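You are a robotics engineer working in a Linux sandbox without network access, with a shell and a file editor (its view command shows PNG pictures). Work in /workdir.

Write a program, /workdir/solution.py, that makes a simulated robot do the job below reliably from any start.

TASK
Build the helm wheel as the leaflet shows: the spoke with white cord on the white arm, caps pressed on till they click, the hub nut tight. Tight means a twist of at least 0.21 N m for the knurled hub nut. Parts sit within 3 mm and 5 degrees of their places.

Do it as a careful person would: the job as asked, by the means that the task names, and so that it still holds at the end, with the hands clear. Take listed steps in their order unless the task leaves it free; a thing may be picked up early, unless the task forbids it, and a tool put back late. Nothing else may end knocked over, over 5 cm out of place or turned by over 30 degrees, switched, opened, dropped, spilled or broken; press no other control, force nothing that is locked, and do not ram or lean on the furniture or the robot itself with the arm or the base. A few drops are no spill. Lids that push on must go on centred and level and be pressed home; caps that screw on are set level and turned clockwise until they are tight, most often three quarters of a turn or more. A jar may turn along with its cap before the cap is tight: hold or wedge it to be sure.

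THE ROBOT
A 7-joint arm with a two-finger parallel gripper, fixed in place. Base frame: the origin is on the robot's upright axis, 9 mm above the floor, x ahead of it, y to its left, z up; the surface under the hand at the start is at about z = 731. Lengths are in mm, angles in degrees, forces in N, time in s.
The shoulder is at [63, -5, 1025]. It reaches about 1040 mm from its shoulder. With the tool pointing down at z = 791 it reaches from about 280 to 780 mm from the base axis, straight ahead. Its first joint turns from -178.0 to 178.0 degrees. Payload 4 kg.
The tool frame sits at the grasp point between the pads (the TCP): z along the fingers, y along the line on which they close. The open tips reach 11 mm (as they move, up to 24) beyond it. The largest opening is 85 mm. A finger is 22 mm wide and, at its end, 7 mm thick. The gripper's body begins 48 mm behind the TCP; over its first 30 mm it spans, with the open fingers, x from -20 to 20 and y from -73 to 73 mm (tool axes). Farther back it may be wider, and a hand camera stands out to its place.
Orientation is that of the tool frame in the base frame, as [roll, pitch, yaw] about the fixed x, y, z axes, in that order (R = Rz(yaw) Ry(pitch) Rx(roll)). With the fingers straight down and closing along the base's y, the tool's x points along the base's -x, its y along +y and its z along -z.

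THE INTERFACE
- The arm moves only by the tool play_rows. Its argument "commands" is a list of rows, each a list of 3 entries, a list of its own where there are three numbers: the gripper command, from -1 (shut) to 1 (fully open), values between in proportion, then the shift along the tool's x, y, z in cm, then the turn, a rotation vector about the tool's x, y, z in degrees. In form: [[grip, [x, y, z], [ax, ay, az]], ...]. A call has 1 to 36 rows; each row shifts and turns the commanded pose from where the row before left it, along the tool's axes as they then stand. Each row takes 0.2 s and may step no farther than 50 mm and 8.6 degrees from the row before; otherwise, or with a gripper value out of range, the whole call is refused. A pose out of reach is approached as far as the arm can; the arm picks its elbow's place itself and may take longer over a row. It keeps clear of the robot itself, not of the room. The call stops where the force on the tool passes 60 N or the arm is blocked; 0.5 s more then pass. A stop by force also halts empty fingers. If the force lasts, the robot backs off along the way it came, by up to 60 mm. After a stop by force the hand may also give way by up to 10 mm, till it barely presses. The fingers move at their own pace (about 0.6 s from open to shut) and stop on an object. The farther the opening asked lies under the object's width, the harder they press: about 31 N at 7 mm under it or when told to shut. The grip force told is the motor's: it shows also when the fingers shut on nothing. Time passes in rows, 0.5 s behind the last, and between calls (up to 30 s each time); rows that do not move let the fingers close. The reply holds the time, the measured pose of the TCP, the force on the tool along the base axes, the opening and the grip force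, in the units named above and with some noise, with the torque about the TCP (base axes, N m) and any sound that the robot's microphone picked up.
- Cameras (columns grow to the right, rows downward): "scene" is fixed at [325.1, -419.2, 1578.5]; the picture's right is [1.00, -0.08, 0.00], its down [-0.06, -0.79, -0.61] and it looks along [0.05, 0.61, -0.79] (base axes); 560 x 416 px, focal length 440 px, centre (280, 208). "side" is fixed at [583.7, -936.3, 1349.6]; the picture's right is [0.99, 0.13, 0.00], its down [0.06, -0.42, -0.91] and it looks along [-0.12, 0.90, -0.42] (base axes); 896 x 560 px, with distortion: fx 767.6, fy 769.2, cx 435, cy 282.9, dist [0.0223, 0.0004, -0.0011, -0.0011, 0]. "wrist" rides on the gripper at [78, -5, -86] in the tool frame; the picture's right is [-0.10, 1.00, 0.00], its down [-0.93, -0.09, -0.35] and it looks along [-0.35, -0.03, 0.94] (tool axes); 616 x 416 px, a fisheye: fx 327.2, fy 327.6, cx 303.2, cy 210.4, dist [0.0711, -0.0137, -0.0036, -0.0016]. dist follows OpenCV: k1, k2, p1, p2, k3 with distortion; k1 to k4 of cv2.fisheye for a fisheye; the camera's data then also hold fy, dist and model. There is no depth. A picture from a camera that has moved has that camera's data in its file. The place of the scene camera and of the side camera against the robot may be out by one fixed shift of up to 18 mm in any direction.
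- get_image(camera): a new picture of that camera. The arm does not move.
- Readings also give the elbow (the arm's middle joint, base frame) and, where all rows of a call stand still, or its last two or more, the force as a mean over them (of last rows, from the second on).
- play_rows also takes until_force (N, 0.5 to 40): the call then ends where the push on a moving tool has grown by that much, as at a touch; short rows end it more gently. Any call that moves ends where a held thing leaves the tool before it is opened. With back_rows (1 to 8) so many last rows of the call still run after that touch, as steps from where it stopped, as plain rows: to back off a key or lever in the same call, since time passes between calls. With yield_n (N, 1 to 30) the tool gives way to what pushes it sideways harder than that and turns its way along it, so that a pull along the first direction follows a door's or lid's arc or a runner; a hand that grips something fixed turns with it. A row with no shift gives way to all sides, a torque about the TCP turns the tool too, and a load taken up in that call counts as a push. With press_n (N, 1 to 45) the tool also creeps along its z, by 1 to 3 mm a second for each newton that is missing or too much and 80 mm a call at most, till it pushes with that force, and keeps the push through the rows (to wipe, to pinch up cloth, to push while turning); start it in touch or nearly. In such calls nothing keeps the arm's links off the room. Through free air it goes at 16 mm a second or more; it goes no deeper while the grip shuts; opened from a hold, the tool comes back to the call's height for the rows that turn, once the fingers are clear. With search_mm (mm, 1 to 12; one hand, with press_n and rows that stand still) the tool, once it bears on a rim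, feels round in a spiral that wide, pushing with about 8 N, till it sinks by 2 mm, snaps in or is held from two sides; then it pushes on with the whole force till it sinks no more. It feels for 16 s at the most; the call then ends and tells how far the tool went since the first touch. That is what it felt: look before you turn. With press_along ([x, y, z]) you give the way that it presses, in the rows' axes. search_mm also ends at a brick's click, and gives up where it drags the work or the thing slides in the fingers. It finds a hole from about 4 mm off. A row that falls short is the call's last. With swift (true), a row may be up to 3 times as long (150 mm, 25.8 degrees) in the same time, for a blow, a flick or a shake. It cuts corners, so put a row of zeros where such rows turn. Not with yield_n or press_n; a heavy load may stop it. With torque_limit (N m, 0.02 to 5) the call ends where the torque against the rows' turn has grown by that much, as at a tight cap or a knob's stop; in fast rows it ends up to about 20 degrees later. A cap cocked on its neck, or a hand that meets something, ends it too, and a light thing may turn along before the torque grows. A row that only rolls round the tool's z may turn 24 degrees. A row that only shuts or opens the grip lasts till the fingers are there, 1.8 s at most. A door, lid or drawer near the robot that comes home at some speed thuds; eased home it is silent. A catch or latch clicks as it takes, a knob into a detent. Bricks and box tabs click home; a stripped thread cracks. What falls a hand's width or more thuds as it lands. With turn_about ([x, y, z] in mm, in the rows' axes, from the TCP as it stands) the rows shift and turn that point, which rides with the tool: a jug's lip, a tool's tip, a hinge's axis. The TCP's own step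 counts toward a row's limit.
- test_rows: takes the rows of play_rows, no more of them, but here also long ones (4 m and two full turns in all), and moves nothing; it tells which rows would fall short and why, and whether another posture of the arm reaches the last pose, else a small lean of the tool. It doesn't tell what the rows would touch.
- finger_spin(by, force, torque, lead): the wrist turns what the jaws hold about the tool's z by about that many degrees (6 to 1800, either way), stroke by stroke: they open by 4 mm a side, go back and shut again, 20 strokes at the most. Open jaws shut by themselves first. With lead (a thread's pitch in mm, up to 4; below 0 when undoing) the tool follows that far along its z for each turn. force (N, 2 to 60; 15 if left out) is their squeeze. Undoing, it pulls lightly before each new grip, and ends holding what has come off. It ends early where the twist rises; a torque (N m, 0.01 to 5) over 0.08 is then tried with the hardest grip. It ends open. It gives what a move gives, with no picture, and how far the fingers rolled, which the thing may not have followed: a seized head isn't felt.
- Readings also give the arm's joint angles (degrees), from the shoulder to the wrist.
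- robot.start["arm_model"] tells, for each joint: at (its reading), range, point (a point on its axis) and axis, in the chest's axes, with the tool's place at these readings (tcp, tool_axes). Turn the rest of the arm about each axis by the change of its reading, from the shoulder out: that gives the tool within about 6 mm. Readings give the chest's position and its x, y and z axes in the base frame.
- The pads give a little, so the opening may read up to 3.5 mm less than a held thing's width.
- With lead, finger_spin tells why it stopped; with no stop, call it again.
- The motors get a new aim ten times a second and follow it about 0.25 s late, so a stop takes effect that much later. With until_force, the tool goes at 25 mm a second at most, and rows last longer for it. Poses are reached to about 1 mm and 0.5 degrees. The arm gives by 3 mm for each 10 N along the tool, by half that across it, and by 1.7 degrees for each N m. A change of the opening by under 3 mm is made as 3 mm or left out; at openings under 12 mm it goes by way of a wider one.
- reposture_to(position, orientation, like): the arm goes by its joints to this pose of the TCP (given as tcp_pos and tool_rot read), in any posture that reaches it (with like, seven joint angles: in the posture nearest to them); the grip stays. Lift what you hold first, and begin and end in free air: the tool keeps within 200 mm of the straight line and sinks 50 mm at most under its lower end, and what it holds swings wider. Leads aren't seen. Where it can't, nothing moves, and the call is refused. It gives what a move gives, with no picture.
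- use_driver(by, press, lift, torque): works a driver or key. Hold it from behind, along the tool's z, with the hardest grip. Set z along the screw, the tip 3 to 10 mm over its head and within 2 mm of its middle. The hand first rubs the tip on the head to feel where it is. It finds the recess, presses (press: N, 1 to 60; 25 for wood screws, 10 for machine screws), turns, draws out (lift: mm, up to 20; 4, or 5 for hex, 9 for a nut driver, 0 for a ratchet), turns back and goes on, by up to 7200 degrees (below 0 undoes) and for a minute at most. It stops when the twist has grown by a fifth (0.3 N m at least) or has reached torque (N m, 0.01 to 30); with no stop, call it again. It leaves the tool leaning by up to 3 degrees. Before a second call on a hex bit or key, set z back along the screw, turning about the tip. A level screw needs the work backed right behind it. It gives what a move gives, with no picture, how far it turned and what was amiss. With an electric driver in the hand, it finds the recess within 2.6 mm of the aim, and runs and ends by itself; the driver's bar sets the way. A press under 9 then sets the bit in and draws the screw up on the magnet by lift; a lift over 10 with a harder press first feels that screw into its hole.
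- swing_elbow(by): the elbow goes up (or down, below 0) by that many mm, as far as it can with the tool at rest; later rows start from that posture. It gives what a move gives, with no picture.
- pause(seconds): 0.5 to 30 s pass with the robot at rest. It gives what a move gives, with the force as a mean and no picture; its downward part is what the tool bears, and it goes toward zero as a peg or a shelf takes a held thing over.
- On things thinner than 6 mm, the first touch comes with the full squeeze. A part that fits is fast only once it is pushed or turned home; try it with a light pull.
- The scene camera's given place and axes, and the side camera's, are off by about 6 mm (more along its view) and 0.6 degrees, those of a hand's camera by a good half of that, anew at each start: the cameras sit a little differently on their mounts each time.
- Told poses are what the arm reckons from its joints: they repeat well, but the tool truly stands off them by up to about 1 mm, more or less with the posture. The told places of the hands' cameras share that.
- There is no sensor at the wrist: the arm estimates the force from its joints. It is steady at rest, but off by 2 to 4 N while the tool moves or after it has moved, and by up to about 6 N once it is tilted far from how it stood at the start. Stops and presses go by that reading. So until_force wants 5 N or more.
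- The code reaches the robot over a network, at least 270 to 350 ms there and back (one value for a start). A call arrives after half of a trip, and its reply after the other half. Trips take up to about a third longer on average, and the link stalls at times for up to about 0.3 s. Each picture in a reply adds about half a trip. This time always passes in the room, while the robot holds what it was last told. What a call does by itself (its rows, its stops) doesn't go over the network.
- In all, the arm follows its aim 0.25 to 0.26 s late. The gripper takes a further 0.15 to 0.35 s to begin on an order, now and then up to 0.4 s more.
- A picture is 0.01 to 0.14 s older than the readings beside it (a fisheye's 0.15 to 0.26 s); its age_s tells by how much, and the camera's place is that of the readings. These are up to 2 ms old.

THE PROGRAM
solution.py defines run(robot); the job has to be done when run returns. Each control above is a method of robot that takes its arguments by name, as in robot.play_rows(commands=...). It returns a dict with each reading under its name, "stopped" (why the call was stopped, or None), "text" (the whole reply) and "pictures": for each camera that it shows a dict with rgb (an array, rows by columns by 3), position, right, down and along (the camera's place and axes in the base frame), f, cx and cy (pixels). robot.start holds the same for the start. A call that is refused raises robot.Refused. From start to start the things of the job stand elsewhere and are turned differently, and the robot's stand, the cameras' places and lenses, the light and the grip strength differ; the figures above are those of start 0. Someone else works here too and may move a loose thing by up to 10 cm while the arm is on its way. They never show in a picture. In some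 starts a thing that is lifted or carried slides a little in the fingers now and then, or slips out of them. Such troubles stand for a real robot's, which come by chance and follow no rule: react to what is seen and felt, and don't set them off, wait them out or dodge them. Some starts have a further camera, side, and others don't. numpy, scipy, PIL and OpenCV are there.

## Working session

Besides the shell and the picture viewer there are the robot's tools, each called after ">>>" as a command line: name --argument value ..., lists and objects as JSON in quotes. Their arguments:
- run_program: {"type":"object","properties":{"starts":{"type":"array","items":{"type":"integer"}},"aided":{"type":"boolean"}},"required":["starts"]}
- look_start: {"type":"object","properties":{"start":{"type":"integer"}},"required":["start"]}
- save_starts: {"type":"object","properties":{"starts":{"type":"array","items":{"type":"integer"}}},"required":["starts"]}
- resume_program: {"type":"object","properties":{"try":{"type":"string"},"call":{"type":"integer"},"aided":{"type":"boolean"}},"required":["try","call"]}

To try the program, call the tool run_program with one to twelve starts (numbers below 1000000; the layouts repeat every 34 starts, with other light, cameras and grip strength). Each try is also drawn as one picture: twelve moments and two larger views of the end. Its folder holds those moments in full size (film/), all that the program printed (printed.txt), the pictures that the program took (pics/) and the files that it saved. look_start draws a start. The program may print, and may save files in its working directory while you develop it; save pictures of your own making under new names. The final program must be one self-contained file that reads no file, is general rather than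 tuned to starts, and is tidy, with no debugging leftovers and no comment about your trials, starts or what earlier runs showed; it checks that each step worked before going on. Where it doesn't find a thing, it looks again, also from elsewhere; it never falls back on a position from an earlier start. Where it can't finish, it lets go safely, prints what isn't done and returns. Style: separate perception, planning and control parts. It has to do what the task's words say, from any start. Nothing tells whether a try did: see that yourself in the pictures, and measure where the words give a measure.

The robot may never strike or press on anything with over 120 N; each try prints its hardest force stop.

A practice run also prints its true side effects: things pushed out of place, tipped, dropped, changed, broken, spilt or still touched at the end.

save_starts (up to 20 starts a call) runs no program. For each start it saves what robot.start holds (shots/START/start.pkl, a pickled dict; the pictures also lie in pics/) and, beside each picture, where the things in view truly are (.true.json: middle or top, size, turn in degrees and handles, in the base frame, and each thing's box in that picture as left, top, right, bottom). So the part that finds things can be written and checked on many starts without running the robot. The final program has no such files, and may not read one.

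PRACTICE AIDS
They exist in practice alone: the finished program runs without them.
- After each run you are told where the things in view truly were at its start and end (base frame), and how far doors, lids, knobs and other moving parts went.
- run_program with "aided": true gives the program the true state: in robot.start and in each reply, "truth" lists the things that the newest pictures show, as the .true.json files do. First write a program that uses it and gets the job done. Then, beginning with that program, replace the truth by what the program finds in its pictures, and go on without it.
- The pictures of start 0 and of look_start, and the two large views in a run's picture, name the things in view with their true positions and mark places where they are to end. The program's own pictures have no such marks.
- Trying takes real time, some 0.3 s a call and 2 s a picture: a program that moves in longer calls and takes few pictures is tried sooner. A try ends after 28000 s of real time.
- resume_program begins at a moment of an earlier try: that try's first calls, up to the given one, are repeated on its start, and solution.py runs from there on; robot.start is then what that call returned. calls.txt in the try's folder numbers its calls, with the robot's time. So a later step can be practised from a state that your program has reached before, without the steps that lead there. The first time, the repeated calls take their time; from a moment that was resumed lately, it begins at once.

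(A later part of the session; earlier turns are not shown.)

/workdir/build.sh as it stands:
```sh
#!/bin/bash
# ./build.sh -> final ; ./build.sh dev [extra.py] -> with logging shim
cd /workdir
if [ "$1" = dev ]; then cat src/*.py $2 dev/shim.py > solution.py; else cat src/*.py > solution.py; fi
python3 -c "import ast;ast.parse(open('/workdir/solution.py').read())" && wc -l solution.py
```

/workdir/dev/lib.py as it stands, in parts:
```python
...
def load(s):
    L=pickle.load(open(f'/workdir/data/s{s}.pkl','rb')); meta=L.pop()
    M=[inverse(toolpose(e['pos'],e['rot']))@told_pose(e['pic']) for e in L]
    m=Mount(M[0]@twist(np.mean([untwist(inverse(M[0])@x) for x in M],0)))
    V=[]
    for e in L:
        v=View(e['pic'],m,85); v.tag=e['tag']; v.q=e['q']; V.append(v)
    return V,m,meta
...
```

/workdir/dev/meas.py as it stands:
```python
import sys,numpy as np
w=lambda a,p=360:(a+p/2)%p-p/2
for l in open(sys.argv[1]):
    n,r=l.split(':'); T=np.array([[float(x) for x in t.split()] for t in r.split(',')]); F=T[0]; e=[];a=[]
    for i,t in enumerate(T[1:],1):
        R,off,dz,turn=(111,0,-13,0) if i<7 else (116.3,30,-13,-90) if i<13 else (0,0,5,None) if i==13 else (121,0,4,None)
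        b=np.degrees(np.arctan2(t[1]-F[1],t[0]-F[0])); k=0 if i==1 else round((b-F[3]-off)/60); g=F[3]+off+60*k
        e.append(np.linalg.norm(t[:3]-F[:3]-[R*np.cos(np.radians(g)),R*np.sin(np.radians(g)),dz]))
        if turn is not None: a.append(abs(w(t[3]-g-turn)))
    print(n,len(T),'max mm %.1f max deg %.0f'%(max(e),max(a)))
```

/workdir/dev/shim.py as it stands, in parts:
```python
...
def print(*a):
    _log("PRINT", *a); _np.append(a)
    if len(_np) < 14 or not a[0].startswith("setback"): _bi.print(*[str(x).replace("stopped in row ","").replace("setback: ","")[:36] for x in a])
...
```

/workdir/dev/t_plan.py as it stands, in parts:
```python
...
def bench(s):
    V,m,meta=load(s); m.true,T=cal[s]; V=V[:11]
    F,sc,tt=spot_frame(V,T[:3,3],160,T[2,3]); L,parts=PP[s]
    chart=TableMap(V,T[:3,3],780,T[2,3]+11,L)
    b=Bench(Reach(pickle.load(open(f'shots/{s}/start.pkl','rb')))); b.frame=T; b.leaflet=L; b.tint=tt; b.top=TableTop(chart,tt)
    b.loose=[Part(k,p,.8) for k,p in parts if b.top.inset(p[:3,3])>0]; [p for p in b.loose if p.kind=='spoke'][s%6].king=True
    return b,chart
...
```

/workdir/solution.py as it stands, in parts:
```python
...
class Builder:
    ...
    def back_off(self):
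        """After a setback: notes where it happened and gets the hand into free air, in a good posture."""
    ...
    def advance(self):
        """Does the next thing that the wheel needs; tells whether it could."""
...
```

View /workdir/tmp/a.png

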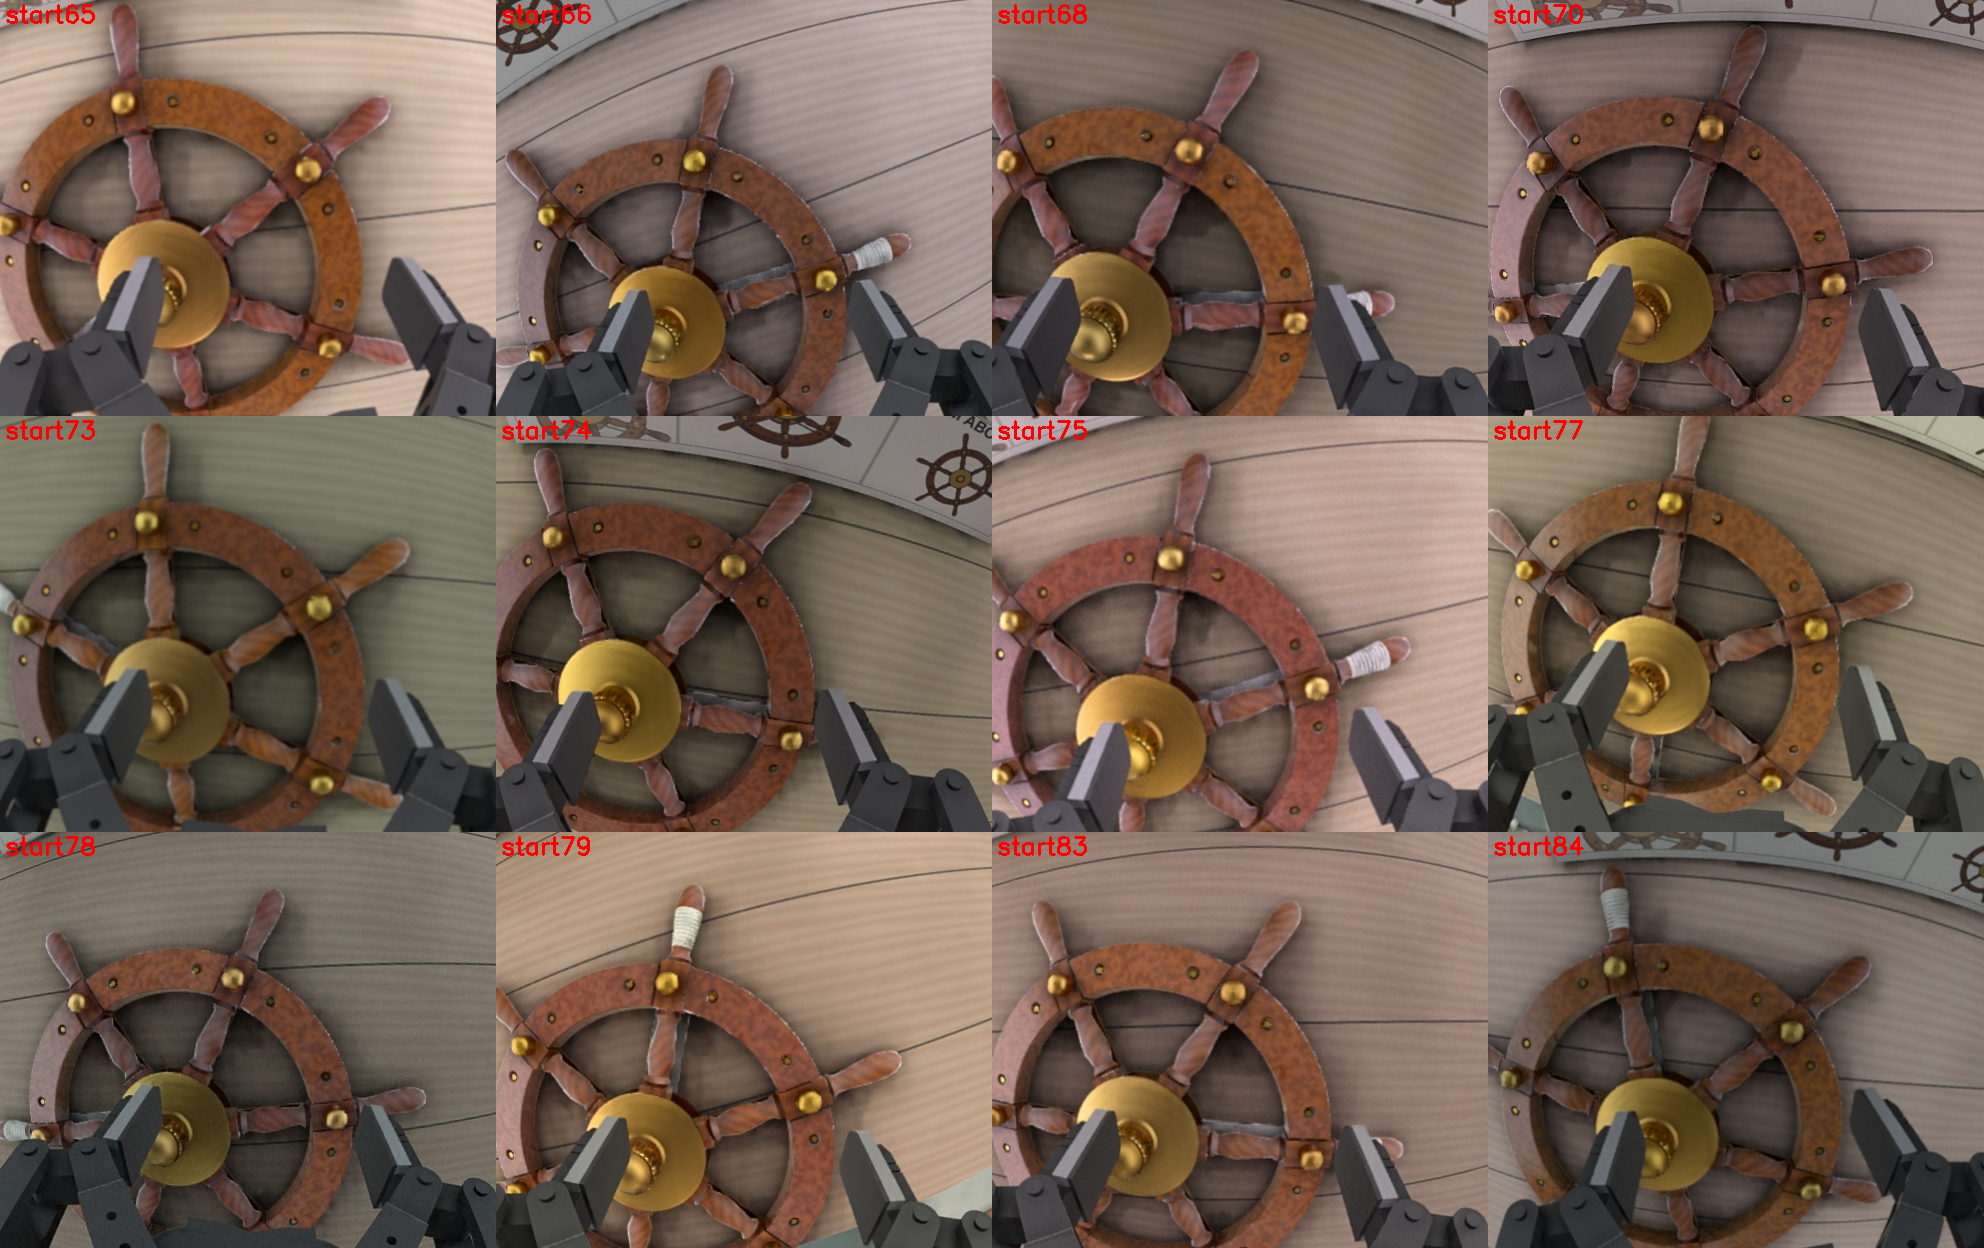

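```bash
cd /workdir && cat > tmp/t.py <<'EOF'
import glob,os,json,numpy as np
for s in (77,84,70,78):
    d=f'runs/019_start{s}'; L=[l.split() for l in open(d+'/calls.txt') if l[0].isdigit()]
    P=sorted(glob.glob(d+'/pics/*_wrist.json'),key=lambda f:int(os.path.basename(f).split('_')[0]))
    n=sum(l[-1]=='get_image' for l in L); P=P[len(P)-n:]; k=0
    for l in L:
        if l[-1]=='get_image': j=json.load(open(P[k])); l.append(os.path.basename(P[k])[:-5]+str(np.round(j['position']))); k+=1
    for i in range(1,len(L)):
        if L[i][3]==L[i-1][3]=='pause':
            print(s); [print('  ',*l) for l in L[max(i-7,0):i+9]]
EOF
python3 tmp/t.py; grep -c 'fell short' runs/01[58]_*/out.txt | grep -v ':0'
```

```text
77
   51 116.2 s get_image 065_wrist[ 467.  197. 1149.]
   52 120.2 s play_rows
   53 121.4 s swing_elbow
   54 122.8 s pause
   55 123.2 s get_image 070_wrist[ 326.  365. 1149.]
   56 126.7 s play_rows
   57 128.1 s pause
   58 129.4 s pause
   59 130.9 s play_rows
   60 136.3 s reposture_to
   61 137.7 s pause
   62 144.2 s play_rows
   63 145.6 s pause
   64 146.1 s get_image 082_wrist[ 454.   83. 1149.]
   65 152.7 s play_rows
   66 153.9 s swing_elbow
77
   433 991.1 s play_rows
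   434 993.3 s play_rows
   435 994.9 s play_rows
   436 996.5 s play_rows
   437 1004.6 s play_rows
   438 1009.3 s play_rows
   439 1010.6 s pause
   440 1012.1 s pause
   441 1013.4 s play_rows
   442 1016.8 s play_rows
   443 1018.3 s pause
   444 1018.6 s get_image 495_wrist[431. 287. 956.]
   445 1022.2 s play_rows
   446 1023.7 s pause
   447 1024.1 s get_image 498_wrist[317. 393. 956.]
   448 1027.5 s play_rows
84
   55 122.4 s get_image 070_wrist[ 362.  338. 1155.]
   56 127.2 s play_rows
   57 128.3 s swing_elbow
   58 129.6 s pause
   59 130.0 s get_image 075_wrist[ 167.  440. 1155.]
   60 132.0 s play_rows
   61 133.3 s pause
   62 134.7 s pause
   63 136.2 s play_rows
   64 141.5 s reposture_to
   65 142.8 s pause
   66 149.5 s play_rows
   67 150.9 s pause
   68 151.3 s get_image 087_wrist[ 463.   44. 1154.]
   69 157.9 s play_rows
   70 159.1 s swing_elbow
84
   259 603.8 s get_image 300_wrist[558.  66. 890.]
   260 605.4 s play_rows
   261 607.5 s play_rows
   262 609.0 s play_rows
   263 610.5 s play_rows
   264 612.2 s play_rows
   265 613.5 s pause
   266 614.9 s pause
   267 616.1 s play_rows
   268 622.4 s play_rows
   269 623.7 s pause
   270 624.1 s get_image 312_wrist[508. -92. 960.]
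   271 627.5 s play_rows
   272 628.9 s pause
   273 629.3 s get_image 315_wrist[511.  67. 960.]
   274 632.8 s play_rows
84
   705 1619.0 s get_image 764_wrist[ 554. -311.  888.]
   706 1620.5 s play_rows
   707 1622.6 s play_rows
   708 1624.8 s play_rows
   709 1626.2 s play_rows
   710 1628.2 s play_rows
   711 1629.6 s pause
   712 1631.0 s pause
   713 1632.2 s play_rows
   714 1635.4 s play_rows
   715 1636.8 s pause
   716 1637.1 s get_image 776_wrist[ 432. -218.  958.]
   717 1640.6 s play_rows
   718 1642.0 s pause
   719 1642.3 s get_image 779_wrist[486. -66. 957.]
   720 1645.7 s play_rows
70
   340 762.1 s get_image 385_wrist[374. 418. 899.]
   341 763.5 s play_rows
   342 765.6 s play_rows
   343 767.5 s play_rows
   344 769.0 s play_rows
   345 770.7 s play_rows
   346 772.1 s pause
   347 773.4 s pause
   348 774.7 s play_rows
   349 777.9 s play_rows
   350 779.3 s pause
   351 779.6 s get_image 397_wrist[391. 232. 963.]
   352 783.1 s play_rows
   353 784.5 s pause
   354 784.8 s get_image 400_wrist[272. 344. 964.]
   355 788.2 s play_rows
70
   425 942.4 s pause
   426 942.7 s get_image 475_wrist[ 460. -334.  898.]
   427 944.2 s play_rows
   428 946.2 s play_rows
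   429 947.7 s play_rows
   430 949.4 s play_rows
   431 950.7 s pause
   432 952.2 s pause
   433 953.5 s play_rows
   434 956.8 s play_rows
   435 958.1 s pause
   436 958.5 s get_image 486_wrist[ 322. -317.  964.]
   437 961.9 s play_rows
   438 963.3 s pause
   439 963.7 s get_image 489_wrist[ 424. -189.  964.]
   440 967.1 s play_rows
```

```bash
cd /workdir && cp solution.py old/final_019.py && cp -r src old/src_v7_final019 && cat > dev/x_survey.py <<'EOF'


def run(robot):
    b = Builder(robot)
    for _ in range(6):
        if b.bench.top: break
        try: b.advance()
        except Setback as e:
            print(f"setback: {e}")
            b.back_off()
EOF
./build.sh dev dev/x_survey.py
```

```text
2271 solution.py
```

>>> run_program --starts '[77,84]' --aided true

```text
start 77: the program ran to its end; ended at 171 s after 75 calls; force stops 0; side effects: none; picture: runs/020_start77/film.png
truly, at the start (base frame, mm): wheel frame middle [386.0, 69.0, 759.0], turned 178.0 degrees; king spoke middle [729.0, 349.0, 742.0], turned -50.0 degrees; spoke middle [708.0, -364.0, 742.0], turned -100.0 degrees; spoke middle [375.0, 347.0, 742.0], turned -95.0 degrees; spoke middle [449.0, 400.0, 742.0], turned 89.0 degrees; spoke middle [334.0, 353.0, 742.0], turned 86.0 degrees; spoke middle [633.0, 155.0, 742.0], turned 81.0 degrees; rim piece middle [330.0, -531.0, 742.0], turned -156.0 degrees; rim piece middle [358.0, -292.0, 742.0], turned -88.0 degrees; rim piece middle [479.0, -342.0, 742.0], turned 174.0 degrees; rim piece middle [317.0, -189.0, 742.0], turned 10.0 degrees; rim piece middle [518.0, -229.0, 742.0], turned 90.0 degrees; rim piece middle [515.0, 326.0, 742.0], turned 101.0 degrees; hub plate middle [514.0, -547.0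, 740.0], turned 174.0 degrees; pin cap middle [298.0, -296.0, 739.0], turned -172.0 degrees; pin cap middle [545.0, -298.0, 739.0], turned -91.0 degrees
truly, at the end (base frame, mm): wheel frame middle [386.0, 69.0, 759.0], turned 178.0 degrees; king spoke middle [729.0, 349.0, 742.0], turned -50.0 degrees; spoke middle [708.0, -364.0, 742.0], turned -100.0 degrees; spoke middle [375.0, 347.0, 742.0], turned -95.0 degrees; spoke middle [449.0, 400.0, 742.0], turned 89.0 degrees; spoke middle [334.0, 353.0, 742.0], turned 86.0 degrees; spoke middle [633.0, 155.0, 742.0], turned 81.0 degrees; rim piece middle [330.0, -531.0, 742.0], turned -156.0 degrees; rim piece middle [358.0, -292.0, 742.0], turned -88.0 degrees; rim piece middle [479.0, -342.0, 742.0], turned 174.0 degrees; rim piece middle [317.0, -189.0, 742.0], turned 10.0 degrees; rim piece middle [518.0, -229.0, 742.0], turned 90.0 degrees; rim piece middle [515.0, 326.0, 742.0], turned 101.0 degrees; hub plate middle [514.0, -547.0, 740.0], turned 174.0 degrees; pin cap middle [298.0, -296.0, 739.0], turned -172.0 degrees; pin cap middle [545.0, -298.0, 739.0], turned -91.0 degrees

start 84: the program ran to its end; ended at 238 s after 110 calls; force stops 0; side effects: none; picture: runs/020_start84/film.png
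truly, at the start (base frame, mm): wheel frame middle [392.0, 32.0, 760.0], turned 22.0 degrees; king spoke middle [405.0, 426.0, 743.0], turned 160.0 degrees; spoke middle [685.0, -343.0, 743.0], turned 90.0 degrees; spoke middle [354.0, -266.0, 743.0], turned -106.0 degrees; spoke middle [295.0, -196.0, 743.0], turned 80.0 degrees; spoke middle [572.0, -1.0, 743.0], turned -82.0 degrees; spoke middle [519.0, 428.0, 743.0], turned -71.0 degrees; rim piece middle [621.0, 444.0, 743.0], turned 96.0 degrees; rim piece middle [518.0, 214.0, 743.0], turned -173.0 degrees; rim piece middle [312.0, 213.0, 743.0], turned 172.0 degrees; rim piece middle [633.0, -195.0, 743.0], turned -160.0 degrees; rim piece middle [481.0, -162.0, 743.0], turned 1.0 degrees; rim piece middle [261.0, 490.0, 743.0], turned 79.0 degrees; hub plate middle [400.0, -416.0, 741.0], turned 4.0 degrees; pin cap middle [517.0, -361.0, 740.0], turned 172.0 degrees; pin cap middle [443.0, -312.0, 740.0], turned -101.0 degrees
truly, at the end (base frame, mm): wheel frame middle [392.0, 32.0, 760.0], turned 22.0 degrees; king spoke middle [405.0, 426.0, 743.0], turned 160.0 degrees; spoke middle [685.0, -343.0, 743.0], turned 90.0 degrees; spoke middle [354.0, -266.0, 743.0], turned -106.0 degrees; spoke middle [295.0, -196.0, 743.0], turned 80.0 degrees; spoke middle [572.0, -1.0, 743.0], turned -82.0 degrees; spoke middle [519.0, 428.0, 743.0], turned -71.0 degrees; rim piece middle [621.0, 444.0, 743.0], turned 96.0 degrees; rim piece middle [518.0, 214.0, 743.0], turned -173.0 degrees; rim piece middle [312.0, 213.0, 743.0], turned 172.0 degrees; rim piece middle [633.0, -195.0, 743.0], turned -160.0 degrees; rim piece middle [481.0, -162.0, 743.0], turned 1.0 degrees; rim piece middle [261.0, 490.0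, 743.0], turned 79.0 degrees; hub plate middle [400.0, -416.0, 741.0], turned 4.0 degrees; pin cap middle [517.0, -361.0, 740.0], turned 172.0 degrees; pin cap middle [443.0, -312.0, 740.0], turned -101.0 degrees
the arm fell short
```

```bash
cd /workdir && cp old/final_019.py solution.py; for s in 77 84; do grep -v -E 'pause|PIC|fit ' runs/020_start$s/out.txt | sed -E 's/ F\[[^]]*\]//; s/ M\[[^]]*\]//; s/gap[0-9.]* gf[0-9.]*//' | cut -c1-260 | head -64; done
```

```text
== find_frame (0s)
#1 play_rows n=1 g=85 d=[0.0 0.0 -2.6] | t1.4 [459.8 -11.8 1054.5] [180.0 0.1 179.9]  q[125.0 -43.6 81.3 91.9 43.2 94.6 137.3] 
#2 play_rows n=36 g=85 d=[57.8 -9.7 5.3] | t9.5 [414.9 53.7 1054.6] [-179.9 -12.1 43.1]  q[92.3 8.2 102.2 107.1 -19.0 68.3 58.7] 
#3 play_rows n=9 g=85 d=[-3.8 -17.2 -1.0] | t12.2 [403.1 67.4 1054.5] [-179.7 -15.2 10.9]  q[98.9 25.9 120.4 112.7 -32.6 70.3 41.0] 
#4 swing_elbow by=300 | t14.4 [403.3 67.4 1054.5] [-179.6 -15.1 11.0]  q[126.6 10.9 130.1 112.5 -14.1 60.5 19.5] out of reach approached as far as the arm can: row 1 
== calibrate_on [383.31  73.28 727.93  -0.    -0.   178.32] (13s)
#7 play_rows n=12 g=85 d=[-40.8 -9.9 152.2] | t19.9 [382.6 73.0 897.9] [179.7 0.1 12.9]  q[147.4 -22.0 125.9 121.5 24.5 47.9 -23.6] 
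#8 swing_elbow by=300 | t21.2 [382.8 73.1 898.3] [179.8 0.0 12.8]  q[151.2 -20.1 131.7 121.4 21.0 46.8 -19.5] out of reach approached as far as the arm can: row 1 
#11 play_rows n=24 g=85 d=[-26.5 27.1 58.6] | t29.1 [391.7 31.0 839.3] [-180.0 -0.1 102.9]  q[137.4 -38.5 115.5 125.9 49.5 47.4 48.4] 
#12 swing_elbow by=300 | t31.2 [391.8 31.1 839.6] [180.0 -0.1 102.8]  q[156.6 -25.7 147.6 125.4 23.8 34.9 76.6] out of reach approached as far as the arm can: row 1 
#15 play_rows n=18 g=85 d=[21.3 36.9 -1.1] | t37.8 [406.0 72.6 840.6] [179.9 0.1 162.9]  q[151.3 -33.7 128.0 122.1 40.0 42.8 113.3] 
#16 swing_elbow by=300 | t39.8 [406.2 72.5 840.7] [179.9 0.1 162.8]  q[168.5 -26.3 154.2 121.6 19.1 35.9 135.3] out of reach approached as far as the arm can: row 1 
#19 play_rows n=36 g=85 d=[18.8 -43.1 -9.9] | t50.1 [349.2 87.7 858.0] [-162.5 0.2 32.1]  q[148.8 -27.1 141.6 124.1 1.3 42.3 25.8] 
#20 play_rows n=6 g=85 d=[-7.1 -5.3 -1.0] | t52.2 [340.6 89.0 861.0] [-160.1 0.3 12.7]  q[142.7 -24.0 140.7 130.1 -7.7 35.8 19.0] 
#21 swing_elbow by=300 | t53.7 [340.7 89.0 861.0] [-160.0 0.3 12.8]  q[152.3 -21.5 153.9 129.8 -16.3 37.6 29.0] out of reach approached as far as the arm can: row 1 
#24 play_rows n=18 g=85 d=[0.0 58.7 -2.9] | t60.3 [353.5 30.7 862.3] [160.1 0.0 12.6]  q[175.2 -22.1 146.2 130.5 45.5 46.7 -51.5] 
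#25 swing_elbow by=300 | t61.5 [353.6 30.7 862.4] [160.1 0.0 12.6]  q[175.3 -22.1 146.2 130.5 45.5 46.7 -51.5] out of reach approached as far as the arm can: row 1 
#28 play_rows n=33 g=85 d=[-16.2 -60.8 8.1] | t71.0 [379.2 97.5 842.7] [-179.8 0.0 -87.0]  q[161.4 -27.6 137.7 125.5 31.1 37.4 -132.9] 
#29 swing_elbow by=300 | t72.5 [379.6 98.0 842.3] [-179.9 0.0 -87.1]  q[165.6 -26.2 143.8 125.2 26.3 36.0 -127.8] out of reach approached as far as the arm can: row 1 
   mount [ 2.07 -1.6  -4.5  -0.04  0.25  0.31] frame [386.05  68.64 732.48  -0.    -0.   178.1 ]
== survey (57s)
#32 play_rows n=30 g=85 d=[55.5 4.7 -204.3] | t81.7 [402.2 71.8 1052.3] [180.0 -15.0 11.7]  q[97.9 -20.8 65.1 112.9 27.0 63.8 -29.8] 
#33 swing_elbow by=300 | t85.4 [402.4 72.0 1052.4] [179.9 -15.0 11.6]  q[19.0 -4.4 6.7 111.6 0.9 57.7 -1.0] out of reach approached as far as the arm can: row 1 
#36 play_rows n=28 g=85 d=[39.2 439.7 10.7] | t93.7 [271.9 -340.0 1052.4] [180.0 -15.0 -58.1]  q[-17.6 2.2 42.9 105.7 -2.5 57.8 3.2] 
#37 swing_elbow by=300 | t95.0 [272.0 -339.9 1052.4] [180.0 -15.0 -58.0]  q[-17.6 2.2 42.9 105.7 -2.5 57.8 3.2] out of reach approached as far as the arm can: row 1 
#40 play_rows n=15 g=85 d=[-3.8 -195.4 -1.2] | t100.8 [406.3 -199.7 1052.4] [-179.9 -15.1 -30.0]  q[-3.3 2.0 28.2 105.6 -1.7 57.5 2.2] 
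#43 play_rows n=15 g=85 d=[-3.8 -195.3 -1.0] | t106.6 [459.7 -14.0 1052.5] [179.9 -15.0 -2.0]  q[10.8 2.4 13.5 105.0 -0.7 57.6 0.9] 
#46 play_rows n=15 g=85 d=[-3.9 -195.3 -1.1] | t112.4 [419.7 174.9 1052.1] [-179.9 -14.7 26.1]  q[24.6 3.0 -1.0 104.3 -0.1 58.0 0.5] 
#49 play_rows n=15 g=85 d=[-3.7 -195.5 -1.1] | t118.2 [295.0 323.4 1052.5] [179.7 -15.2 54.0]  q[39.2 3.1 -15.6 104.4 1.5 57.4 -1.4] 
#52 play_rows n=15 g=85 d=[-3.8 -195.3 -1.1] | t124.0 [115.4 395.6 1052.6] [179.7 -15.1 82.2]  q[53.8 3.9 -30.0 104.0 3.1 57.6 -2.7] 
#55 play_rows n=18 g=85 d=[227.7 36.9 75.3] | t130.6 [193.6 625.8 1051.6] [-179.9 -22.0 77.9]  q[66.6 32.1 -20.6 67.9 14.1 60.1 -9.0] 
#58 play_rows n=18 g=85 d=[-2.9 245.7 -1.3] | t136.9 [418.9 529.5 1052.4] [-180.0 -21.9 55.8]  q[47.6 31.4 -14.7 67.9 10.1 59.8 -6.3] 
#61 play_rows n=18 g=85 d=[-2.8 245.7 -1.2] | t143.2 [591.1 356.3 1051.8] [-179.8 -21.9 33.9]  q[28.6 31.0 -8.9 68.1 5.6 59.4 -3.3] 
#64 play_rows n=18 g=85 d=[-2.8 245.7 -1.5] | t149.8 [685.9 132.0 1052.3] [-179.8 -21.9 11.9]  q[10.1 30.6 -2.8 68.3 1.4 59.2 -0.7] 
#67 play_rows n=18 g=85 d=[-2.9 245.7 -1.2] | t156.1 [689.4 -113.0 1052.2] [-179.9 -21.9 -10.2]  q[-8.3 30.4 3.6 68.5 -2.6 59.3 1.8] 
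#70 play_rows n=18 g=85 d=[-2.8 245.6 -1.2] | t162.8 [601.9 -339.7 1052.8] [180.0 -22.0 -32.1]  q[-26.7 30.3 9.9 68.6 -6.7 59.4 4.5] 
#73 play_rows n=18 g=85 d=[-2.8 245.8 -1.2] | t169.2 [434.1 -518.4 1052.8] [-179.8 -22.0 -54.1]  q[-45.6 30.5 16.0 68.8 -11.2 59.9 7.5] 
   loose 20 plate@515,-547/0 s0.95 rim@332,-534/-156 s0.93 rim@362,-292/-88 s0.89 rim@513,-228/90 s0.89 rim@478,-346/174 s0.93 rim@510,325/101 s0.90 rim@317,-185/10 s0.82 spoke@374,338/-95 s0.93 spoke*@735,342/-51 s0.94 spoke@634,165/81 s0.93 spoke@450,410/89 
END 155s {'call': 75, 'pic': 21}
== find_frame (0s)
#1 play_rows n=3 g=85 d=[-0.1 -0.1 -32.1] | t1.8 [459.3 38.3 1055.3] [-179.9 0.3 179.9]  q[131.3 -39.3 86.1 91.7 39.4 91.1 134.5] 
#2 play_rows n=36 g=85 d=[6.9 -31.8 -1.1] | t10.0 [414.8 34.5 1054.6] [-179.9 -13.0 27.6]  q[102.0 9.3 114.6 109.2 -18.5 65.6 46.1] 
#3 play_rows n=6 g=85 d=[-6.1 -1.6 -1.5] | t12.0 [408.6 34.1 1054.8] [179.9 -14.9 5.7]  q[100.0 20.5 120.0 112.3 -26.2 66.1 33.5] 
#4 swing_elbow by=300 | t14.9 [408.7 34.2 1055.1] [180.0 -15.0 5.8]  q[151.4 5.9 153.9 111.7 -5.4 58.9 10.2] out of reach approached as far as the arm can: row 1 
== calibrate_on [390.8   32.53 734.86  -0.    -0.    22.55] (13s)
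#7 play_rows n=12 g=85 d=[-39.3 -0.1 145.6] | t20.2 [390.6 32.5 904.3] [-180.0 -0.3 5.7]  q[148.7 -17.4 139.1 120.8 15.6 46.5 -13.4] 
#8 swing_elbow by=300 | t22.2 [391.4 32.7 905.1] [-179.9 -0.2 5.6]  q[168.2 -14.7 164.1 120.0 5.5 45.8 -1.8] out of reach approached as far as the arm can: row 1 
#11 play_rows n=24 g=85 d=[-22.9 24.3 58.3] | t30.0 [394.8 -4.8 846.1] [-179.9 0.1 95.7]  q[136.7 -31.4 126.5 125.0 38.8 42.1 59.1] 
#12 swing_elbow by=300 | t32.2 [394.8 -4.8 846.5] [180.0 0.1 95.7]  q[160.1 -22.8 160.7 124.3 13.1 34.8 86.9] out of reach approached as far as the arm can: row 1 
#15 play_rows n=18 g=85 d=[20.7 35.9 -0.8] | t38.8 [413.5 33.2 847.5] [-180.0 0.0 155.7]  q[147.5 -30.9 132.7 121.3 34.3 41.9 118.4] 
#16 swing_elbow by=300 | t40.5 [413.6 33.3 847.7] [179.9 0.0 155.7]  q[159.7 -26.0 151.1 120.9 20.2 37.7 133.3] out of reach approached as far as the arm can: row 1 
#19 play_rows n=36 g=85 d=[18.7 -43.2 -9.9] | t50.7 [358.5 54.9 865.1] [-162.4 0.0 24.7]  q[144.1 -25.2 144.6 123.6 -2.0 43.5 28.4] 
#20 play_rows n=6 g=85 d=[-7.0 -5.2 -1.0] | t52.7 [350.2 57.5 867.1] [-160.2 0.0 5.3]  q[139.7 -21.5 145.7 129.9 -12.2 37.2 22.8] 
#21 swing_elbow by=300 | t54.6 [350.0 57.7 867.2] [-160.2 0.0 5.4]  q[155.7 -19.0 166.5 129.4 -22.9 40.3 35.3] out of reach approached as far as the arm can: row 1 
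#24 play_rows n=18 g=85 d=[0.0 58.8 2.7] | t61.1 [356.5 -2.1 862.7] [160.2 -0.1 5.5]  q[175.2 -20.8 154.9 129.9 42.0 44.4 -47.7] 
#25 swing_elbow by=300 | t62.2 [356.5 -2.2 862.8] [160.2 -0.1 5.5]  q[175.2 -20.7 154.9 129.9 42.0 44.4 -47.6] out of reach approached as far as the arm can: row 1 
#28 play_rows n=33 g=85 d=[-16.3 -61.0 8.5] | t71.8 [390.6 62.1 843.7] [-180.0 -0.1 -94.4]  q[156.7 -27.2 139.9 124.7 29.1 37.5 -131.8] 
#29 swing_elbow by=300 | t73.3 [390.6 61.8 843.5] [-180.0 -0.1 -94.4]  q[162.3 -25.3 148.1 124.6 22.9 35.8 -125.0] out of reach approached as far as the arm can: row 1 
   mount [ 2.22 -4.7   2.09 -0.16 -0.11 -0.19] frame [393.13  31.89 733.03  -0.    -0.    22.73]
== survey (57s)
#32 play_rows n=30 g=85 d=[54.7 5.7 -204.3] | t82.3 [408.7 34.0 1053.3] [180.0 -15.2 5.5]  q[122.3 10.5 130.6 112.7 -13.2 59.9 18.4] 
#33 swing_elbow by=300 | t84.3 [408.6 34.0 1053.2] [180.0 -15.2 5.5]  q[146.6 6.4 149.8 112.3 -6.4 58.4 11.0] out of reach approached as far as the arm can: row 1 
#36 play_rows n=28 g=85 d=[39.0 439.9 10.4] | t92.7 [232.1 -361.7 1052.5] [-179.9 -15.2 -64.4]  q[89.0 -2.2 157.1 105.5 -0.4 57.4 4.1] 
#37 swing_elbow by=300 | t93.8 [232.3 -361.5 1052.5] [-179.9 -15.2 -64.3]  q[89.0 -2.1 157.1 105.5 -0.3 57.4 4.0] out of reach approached as far as the arm can: row 1 
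#40 play_rows n=15 g=85 d=[-3.7 -195.5 -1.2] | t99.6 [381.8 -238.2 1052.7] [179.7 -14.9 -36.7]  q[98.7 -2.3 137.0 105.6 1.7 57.8 1.2] 
#41 swing_elbow by=300 | t100.7 [381.6 -238.4 1052.8] [179.7 -14.9 -36.7]  q[98.6 -2.3 137.1 105.6 1.6 57.8 1.2] out of reach approached as far as the arm can: row 1 
#44 play_rows n=15 g=85 d=[-4.0 -195.5 -1.3] | t106.5 [455.4 -59.2 1053.3] [179.9 -14.8 -8.4]  q[108.1 -3.1 117.0 105.9 3.1 58.0 -0.5] 
#45 swing_elbow by=300 | t107.7 [455.4 -59.3 1053.3] [180.0 -14.8 -8.4]  q[108.1 -3.1 117.0 105.9 3.1 58.0 -0.4] out of reach approached as far as the arm can: row 1 
#48 play_rows n=15 g=85 d=[-3.8 -195.4 -1.0] | t113.5 [436.7 133.3 1053.1] [179.9 -15.1 19.6]  q[126.6 -3.7 106.4 106.3 4.4 57.6 -2.0] 
#49 swing_elbow by=300 | t114.6 [436.7 133.1 1053.0] [179.9 -15.1 19.6]  q[126.6 -3.7 106.4 106.3 4.3 57.6 -2.0] out of reach approached as far as the arm can: row 1 
#52 play_rows n=15 g=85 d=[-3.7 -195.4 -1.1] | t120.4 [330.3 294.7 1053.8] [180.0 -15.1 47.6]  q[149.2 -6.7 97.5 106.2 8.8 58.1 -6.8] 
#53 swing_elbow by=300 | t121.5 [330.5 294.6 1053.8] [-179.9 -15.1 47.5]  q[149.1 -6.7 97.5 106.2 8.7 58.1 -6.8] out of reach approached as far as the arm can: row 1 
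#56 play_rows n=15 g=85 d=[-3.8 -195.5 -0.9] | t128.1 [160.4 386.9 1052.7] [179.9 -15.4 75.6]  q[175.1 -8.3 93.5 106.7 11.4 57.8 -9.7] 
#57 swing_elbow by=300 | t129.2 [160.3 387.0 1052.8] [179.8 -15.4 75.6]  q[175.1 -8.2 93.5 106.7 11.4 57.8 -9.7] out of reach approached as far as the arm can: row 1 
#60 play_rows n=18 g=85 d=[227.4 36.9 76.0] | t132.9 [160.3 387.1 1053.9] [179.9 -15.4 75.6]  q[174.6 -8.1 93.0 106.6 11.3 58.0 -9.6] out of reach approached as far as the arm can: row 1 (row 1: joint 1 at its end (1 is at the shoulder); short by 16.0 mm and 0
== SETBACK in survey the arm fell short
== SETBACK in advance the arm fell short
PRINT setback: the arm fell short
== back_off (100s)
#63 play_rows n=3 g=85 d=[8.3 0.1 -30.1] | t137.2 [160.2 387.3 1086.1] [179.9 -15.5 75.6]  q[167.7 -8.0 85.3 101.6 10.8 63.9 -9.3] 
#64 reposture_to position=[172.8377259890846 435.4491766763827 1085.0] orientation=[180.0 0.0 75.49122473429902] like=[np.float64(75.49122473429904) 25 0 75 0 80 0] | t142.4 [172.9 435.2 1085.3] [179.9 -0.2 75.7]  q[74.4 18.9 -1.4 76.3 0.5 84.7 -0.1] 
== survey (107s)
#66 play_rows n=29 g=85 d=[-112.1 457.5 23.2] | t150.4 [406.7 32.7 1053.6] [179.8 -15.0 5.4]  q[34.0 -5.7 25.9 112.1 4.0 58.2 -4.2] 
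#69 play_rows n=28 g=85 d=[40.6 438.6 11.5] | t158.8 [230.7 -360.9 1053.8] [180.0 -15.0 -64.6]  q[-1.1 2.5 67.5 106.0 -3.8 58.1 5.3] 
#70 swing_elbow by=300 | t160.0 [230.9 -360.9 1053.9] [180.0 -15.0 -64.6]  q[-1.0 2.5 67.5 106.0 -3.8 58.0 5.2] out of reach approached as far as the arm can: row 1 
#73 play_rows n=15 g=85 d=[-3.5 -196.5 0.0] | t165.8 [382.2 -238.0 1052.6] [179.6 -15.0 -36.7]  q[13.0 2.3 52.0 105.9 -2.3 57.7 2.8] 
#74 swing_elbow by=300 | t167.0 [381.9 -238.2 1052.6] [179.7 -15.0 -36.8]  q[13.0 2.3 52.0 105.9 -2.4 57.7 2.9] out of reach approached as far as the arm can: row 1 
#77 play_rows n=15 g=85 d=[-3.9 -195.4 -1.3] | t172.8 [456.4 -59.1 1052.2] [179.8 -15.0 -8.6]  q[26.1 2.3 36.4 105.5 -1.8 57.7 2.2] 
#78 swing_elbow by=300 | t174.0 [456.3 -59.5 1052.3] [179.8 -15.0 -8.7]  q[26.0 2.3 36.4 105.5 -1.8 57.7 2.3] out of reach approached as far as the arm can: row 1 
#81 play_rows n=15 g=85 d=[-4.0 -195.5 -1.4] | t179.7 [437.6 133.2 1052.3] [-179.9 -15.0 19.4]  q[38.9 2.3 20.8 105.2 -1.5 57.6 1.9] 
#84 play_rows n=15 g=85 d=[-3.9 -195.5 -1.1] | t185.5 [330.8 294.8 1052.2] [-180.0 -15.1 47.7]  q[52.2 2.5 5.4 104.9 -0.5 57.5 1.1] 
#87 play_rows n=15 g=85 d=[-3.8 -195.5 -1.2] | t191.3 [160.8 387.1 1052.4] [180.0 -14.7 75.6]  q[65.7 3.2 -10.0 104.1 0.6 58.0 -0.2] 
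#90 play_rows n=18 g=85 d=[227.7 36.6 74.9] | t197.8 [263.9 606.9 1052.6] [179.9 -21.8 71.5]  q[69.6 30.7 -3.2 67.9 2.2 59.6 -1.3] 
#93 play_rows n=18 g=85 d=[-2.9 245.6 -1.2] | t204.1 [476.3 486.0 1052.5] [-179.9 -21.8 49.7]  q[50.1 30.5 1.8 68.1 -1.6 59.5 1.5] 
#96 play_rows n=18 g=85 d=[-3.0 245.6 -1.3] | t210.4 [627.4 295.1 1052.2] [-179.9 -21.9 27.7]  q[32.4 30.4 9.2 68.6 -6.6 59.5 4.7] 
#99 play_rows n=18 g=85 d=[-2.9 245.7 -1.3] | t216.8 [696.8 60.3 1052.5] [-179.7 -21.9 5.1]  q[13.2 30.6 14.5 68.6 -10.1 59.9 6.5] 
#102 play_rows n=18 g=85 d=[-2.6 245.6 -1.4] | t223.1 [672.9 -182.6 1053.1] [-179.8 -22.1 -16.6]  q[-5.0 30.9 21.2 69.0 -14.6 60.3 9.6] 
#105 play_rows n=18 g=85 d=[-2.8 245.6 -1.1] | t229.4 [559.7 -399.0 1052.6] [179.9 -22.0 -38.6]  q[-23.2 31.5 28.1 69.2 -18.9 61.0 12.3] 
#108 play_rows n=18 g=85 d=[-2.8 244.8 -1.0] | t235.8 [374.5 -556.4 1053.3] [180.0 -22.0 -60.5]  q[-42.8 32.1 32.8 69.3 -22.3 61.8 14.6] 
   loose 19 plate@399,-418/0 s0.91 rim@635,-201/-160 s0.91 rim@520,209/-173 s0.91 rim@258,492/79 s0.84 rim@482,-159/1 s0.83 rim@313,208/172 s0.85 rim@617,444/96 s0.77 spoke@522,419/-72 s0.86 spoke*@397,429/160 s0.83 spoke@575,-11/-82 s0.81 spoke@296,-189/80 s0
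END 200s {'call': 110, 'pic': 28}
```

```bash
cd /workdir; cat > tmp/q.py <<'EOF'
import pickle,glob,numpy as np
for d in sorted(glob.glob('shots/*/start.pkl'),key=lambda f:int(f.split('/')[1])):
    s=pickle.load(open(d,'rb')); print(d.split('/')[1],np.round(s['joint angles']).astype(int).tolist(),np.round(s['tcp_pos']).astype(int).tolist())
EOF
python3 tmp/q.py; for f in runs/01[3-8]_*/out.txt; do echo $(dirname $f | cut -d/ -f2) $(grep -m1 -o 'q\[[^]]*\]' $f) $(grep -c reposture $f); done | awk '($4>50||$4<-50||$NF>0)'
```

```text
0 [32, 26, -10, 73, 4, 81, 139] [450, 304, 1042]
1 [75, 21, 0, 92, 0, 66, 105] [172, 427, 981]
2 [-12, 27, -50, 87, 21, 76, 140] [474, 151, 1017]
3 [35, 15, -9, 89, 2, 76, 136] [367, 276, 1043]
4 [74, 20, 0, 90, 0, 70, 107] [186, 421, 1001]
5 [-46, 40, -88, 94, 40, 86, 136] [457, 22, 1022]
6 [34, 26, -9, 80, 4, 74, 137] [432, 310, 1007]
7 [57, 17, -1, 90, 0, 72, 122] [286, 360, 1020]
8 [27, 27, -14, 76, 6, 77, 140] [462, 286, 1020]
9 [-19, 25, -52, 89, 20, 76, 145] [467, 119, 1025]
10 [27, 26, -14, 71, 6, 84, 140] [464, 283, 1060]
11 [59, 19, 0, 94, 0, 67, 120] [275, 369, 988]
12 [-2, 32, -40, 80, 20, 76, 142] [514, 179, 1002]
13 [-3, 32, -40, 81, 21, 74, 142] [515, 173, 989]
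14 [-26, 36, -54, 80, 28, 78, 152] [542, 41, 1000]
15 [41, 13, -7, 98, 2, 69, 131] [322, 282, 1013]
16 [-3, 14, 31, 87, -7, 81, -146] [423, -181, 1074]
17 [71, 17, 0, 80, 0, 82, 109] [199, 414, 1075]
18 [-59, 19, 0, 89, 0, 72, -121] [284, -375, 1014]
19 [2, 17, -37, 96, 11, 71, 139] [400, 194, 1015]
20 [88, 19, 10, 79, -3, 83, 101] [124, 442, 1074]
21 [-15, 24, -51, 88, 19, 77, 143] [462, 140, 1032]
22 [-3, 29, -40, 79, 19, 78, 143] [504, 172, 1022]
23 [44, 29, -1, 81, 0, 70, 135] [414, 353, 978]
24 [50, 15, -2, 84, 0, 81, 128] [319, 331, 1073]
25 [74, 22, -4, 93, 2, 65, 102] [162, 430, 971]
26 [-5, 26, -42, 87, 18, 73, 140] [470, 176, 1005]
27 [-51, 17, 1, 92, 0, 70, -129] [324, -326, 1013]
28 [1, 32, -39, 81, 20, 74, 138] [504, 204, 987]
29 [48, 23, -6, 90, 3, 68, 126] [336, 356, 983]
30 [6, 22, -31, 97, 12, 65, 139] [423, 202, 976]
31 [1, 16, -34, 87, 9, 79, 144] [422, 182, 1062]
32 [-21, 23, 26, 76, -10, 84, -134] [437, -285, 1064]
33 [-33, 26, -72, 83, 25, 88, 142] [450, 91, 1089]
013_start2 q[-12.6 25.6 -50.6 81.5 19.7 82.0 142.1] 0
013_start5 q[-46.6 38.5 -89.5 88.9 38.5 90.5 137.7] 0
013_start6 q[33.9 24.6 -9.3 73.6 3.9 82.0 137.1] 1
014_start27 q[-50.2 15.4 1.3 86.6 -0.5 77.9 -128.5] 1
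015_start33 q[-33.0 26.2 -71.8 83.1 24.7 88.4 142.3] 0
017_start14 q[-24.9 33.3 -54.4 72.6 26.5 86.9 154.0] 0
017_start9 q[-18.9 23.7 -52.4 84.6 18.9 80.9 145.9] 0
018_start54 q[-45.6 40.7 -93.5 86.1 40.9 95.2 135.3] 0
018_start57 q[-21.6 28.4 -54.0 79.3 22.7 83.6 149.0] 0
018_start64 q[-47.1 46.1 -98.6 88.7 46.0 97.2 132.1] 0
```

>>> save_starts --starts '[101,257,1003,4099,7777,12345,23456,34567,45678,56789,67890,78901,123456,234567,345678,456789,567890,678901,789012,890123]'

```text
shots/101: start.pkl, pics/000_scene.true.json, pics/000_wrist.true.json, pics/000_side.true.json
shots/257: start.pkl, pics/000_scene.true.json, pics/000_wrist.true.json, pics/000_side.true.json
shots/1003: start.pkl, pics/000_scene.true.json, pics/000_wrist.true.json, pics/000_side.true.json
shots/4099: start.pkl, pics/000_scene.true.json, pics/000_wrist.true.json, pics/000_side.true.json
shots/7777: start.pkl, pics/000_scene.true.json, pics/000_wrist.true.json, pics/000_side.true.json
shots/12345: start.pkl, pics/000_scene.true.json, pics/000_wrist.true.json, pics/000_side.true.json
shots/23456: start.pkl, pics/000_scene.true.json, pics/000_wrist.true.json, pics/000_side.true.json
shots/34567: start.pkl, pics/000_scene.true.json, pics/000_wrist.true.json, pics/000_side.true.json
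shots/45678: start.pkl, pics/000_scene.true.json, pics/000_wrist.true.json, pics/000_side.true.json
shots/56789: start.pkl, pics/000_scene.true.json, pics/000_wrist.true.json, pics/000_side.true.json
shots/67890: start.pkl, pics/000_scene.true.json, pics/000_wrist.true.json, pics/000_side.true.json
shots/78901: start.pkl, pics/000_scene.true.json, pics/000_wrist.true.json, pics/000_side.true.json
shots/123456: start.pkl, pics/000_scene.true.json, pics/000_wrist.true.json, pics/000_side.true.json
shots/234567: start.pkl, pics/000_scene.true.json, pics/000_wrist.true.json, pics/000_side.true.json
shots/345678: start.pkl, pics/000_scene.true.json, pics/000_wrist.true.json, pics/000_side.true.json
shots/456789: start.pkl, pics/000_scene.true.json, pics/000_wrist.true.json, pics/000_side.true.json
shots/567890: start.pkl, pics/000_scene.true.json, pics/000_wrist.true.json, pics/000_side.true.json
shots/678901: start.pkl, pics/000_scene.true.json, pics/000_wrist.true.json, pics/000_side.true.json
shots/789012: start.pkl, pics/000_scene.true.json, pics/000_wrist.true.json, pics/000_side.true.json
shots/890123: start.pkl, pics/000_scene.true.json, pics/000_wrist.true.json, pics/000_side.true.json
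```

>>> save_starts --starts '[300,301,302,303,304,305,306,307,308,309,310,311,312,313,314,315,316,317,318,319]'

```text
shots/300: start.pkl, pics/000_scene.true.json, pics/000_wrist.true.json, pics/000_side.true.json
shots/301: start.pkl, pics/000_scene.true.json, pics/000_wrist.true.json, pics/000_side.true.json
shots/302: start.pkl, pics/000_scene.true.json, pics/000_wrist.true.json, pics/000_side.true.json
shots/303: start.pkl, pics/000_scene.true.json, pics/000_wrist.true.json, pics/000_side.true.json
shots/304: start.pkl, pics/000_scene.true.json, pics/000_wrist.true.json, pics/000_side.true.json
shots/305: start.pkl, pics/000_scene.true.json, pics/000_wrist.true.json, pics/000_side.true.json
shots/306: start.pkl, pics/000_scene.true.json, pics/000_wrist.true.json, pics/000_side.true.json
shots/307: start.pkl, pics/000_scene.true.json, pics/000_wrist.true.json, pics/000_side.true.json
shots/308: start.pkl, pics/000_scene.true.json, pics/000_wrist.true.json, pics/000_side.true.json
shots/309: start.pkl, pics/000_scene.true.json, pics/000_wrist.true.json, pics/000_side.true.json
shots/310: start.pkl, pics/000_scene.true.json, pics/000_wrist.true.json, pics/000_side.true.json
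shots/311: start.pkl, pics/000_scene.true.json, pics/000_wrist.true.json, pics/000_side.true.json
shots/312: start.pkl, pics/000_scene.true.json, pics/000_wrist.true.json, pics/000_side.true.json
shots/313: start.pkl, pics/000_scene.true.json, pics/000_wrist.true.json, pics/000_side.true.json
shots/314: start.pkl, pics/000_scene.true.json, pics/000_wrist.true.json, pics/000_side.true.json
shots/315: start.pkl, pics/000_scene.true.json, pics/000_wrist.true.json, pics/000_side.true.json
shots/316: start.pkl, pics/000_scene.true.json, pics/000_wrist.true.json, pics/000_side.true.json
shots/317: start.pkl, pics/000_scene.true.json, pics/000_wrist.true.json, pics/000_side.true.json
shots/318: start.pkl, pics/000_scene.true.json, pics/000_wrist.true.json, pics/000_side.true.json
shots/319: start.pkl, pics/000_scene.true.json, pics/000_wrist.true.json, pics/000_side.true.json
```

>>> save_starts --starts '[320,321,322,323,324,325,326,327,328,329,330,331,332,333,334,335,336,337,338,339]'

```text
shots/320: start.pkl, pics/000_scene.true.json, pics/000_wrist.true.json, pics/000_side.true.json
shots/321: start.pkl, pics/000_scene.true.json, pics/000_wrist.true.json, pics/000_side.true.json
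shots/322: start.pkl, pics/000_scene.true.json, pics/000_wrist.true.json, pics/000_side.true.json
shots/323: start.pkl, pics/000_scene.true.json, pics/000_wrist.true.json, pics/000_side.true.json
shots/324: start.pkl, pics/000_scene.true.json, pics/000_wrist.true.json, pics/000_side.true.json
shots/325: start.pkl, pics/000_scene.true.json, pics/000_wrist.true.json, pics/000_side.true.json
shots/326: start.pkl, pics/000_scene.true.json, pics/000_wrist.true.json, pics/000_side.true.json
shots/327: start.pkl, pics/000_scene.true.json, pics/000_wrist.true.json, pics/000_side.true.json
shots/328: start.pkl, pics/000_scene.true.json, pics/000_wrist.true.json, pics/000_side.true.json
shots/329: start.pkl, pics/000_scene.true.json, pics/000_wrist.true.json, pics/000_side.true.json
shots/330: start.pkl, pics/000_scene.true.json, pics/000_wrist.true.json, pics/000_side.true.json
shots/331: start.pkl, pics/000_scene.true.json, pics/000_wrist.true.json, pics/000_side.true.json
shots/332: start.pkl, pics/000_scene.true.json, pics/000_wrist.true.json, pics/000_side.true.json
shots/333: start.pkl, pics/000_scene.true.json, pics/000_wrist.true.json, pics/000_side.true.json
shots/334: start.pkl, pics/000_scene.true.json, pics/000_wrist.true.json, pics/000_side.true.json
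shots/335: start.pkl, pics/000_scene.true.json, pics/000_wrist.true.json, pics/000_side.true.json
shots/336: start.pkl, pics/000_scene.true.json, pics/000_wrist.true.json, pics/000_side.true.json
shots/337: start.pkl, pics/000_scene.true.json, pics/000_wrist.true.json, pics/000_side.true.json
shots/338: start.pkl, pics/000_scene.true.json, pics/000_wrist.true.json, pics/000_side.true.json
shots/339: start.pkl, pics/000_scene.true.json, pics/000_wrist.true.json, pics/000_side.true.json
```

```bash
cd /workdir; cat > tmp/q.py <<'EOF'
import pickle,glob,numpy as np,json
R=[]
for d in glob.glob('shots/*/start.pkl'):
    n=int(d.split('/')[1]); s=pickle.load(open(d,'rb'))
    T={}
    for f in glob.glob(f'shots/{n}/pics/*.true.json'):
        j=json.load(open(f)); j=j if isinstance(j,list) else j.get('things',j)
        for t in j: T[(t['name'],tuple(t.get('middle',t.get('top'))))]=t
    fr=[k[1] for k in T if k[0]=='wheel frame'][0]; sh=np.array([60,0]); az=lambda p:np.degrees(np.arctan2(p[1],p[0]-60))
    rs=[np.linalg.norm(np.array(k[1][:2])-sh) for k in T]; A=[az(k[1])-az(fr) for k in T]
    if n>33: R.append((n%34,n,np.round(s['joint angles']).astype(int).tolist(),int(s['tcp_pos'][2]),'fr r%d az%d z%d'%(np.linalg.norm(fr[:2]-sh),az(fr),fr[2]),'r %d-%d az %d %d'%(min(rs),max(rs),min(A),max(A))))
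for r in sorted(R): print(*r)
EOF
python3 tmp/q.py | tr -d ','
```

```text
Traceback (most recent call last):
  File "/workdir/tmp/q.py", line 8, in <module>
    for t in j: T[(t['name'],tuple(t.get('middle',t.get('top'))))]=t
                             ~~~~~^^^^^^^^^^^^^^^^^^^^^^^^^^^^^^
TypeError: 'NoneType' object is not iterable
```

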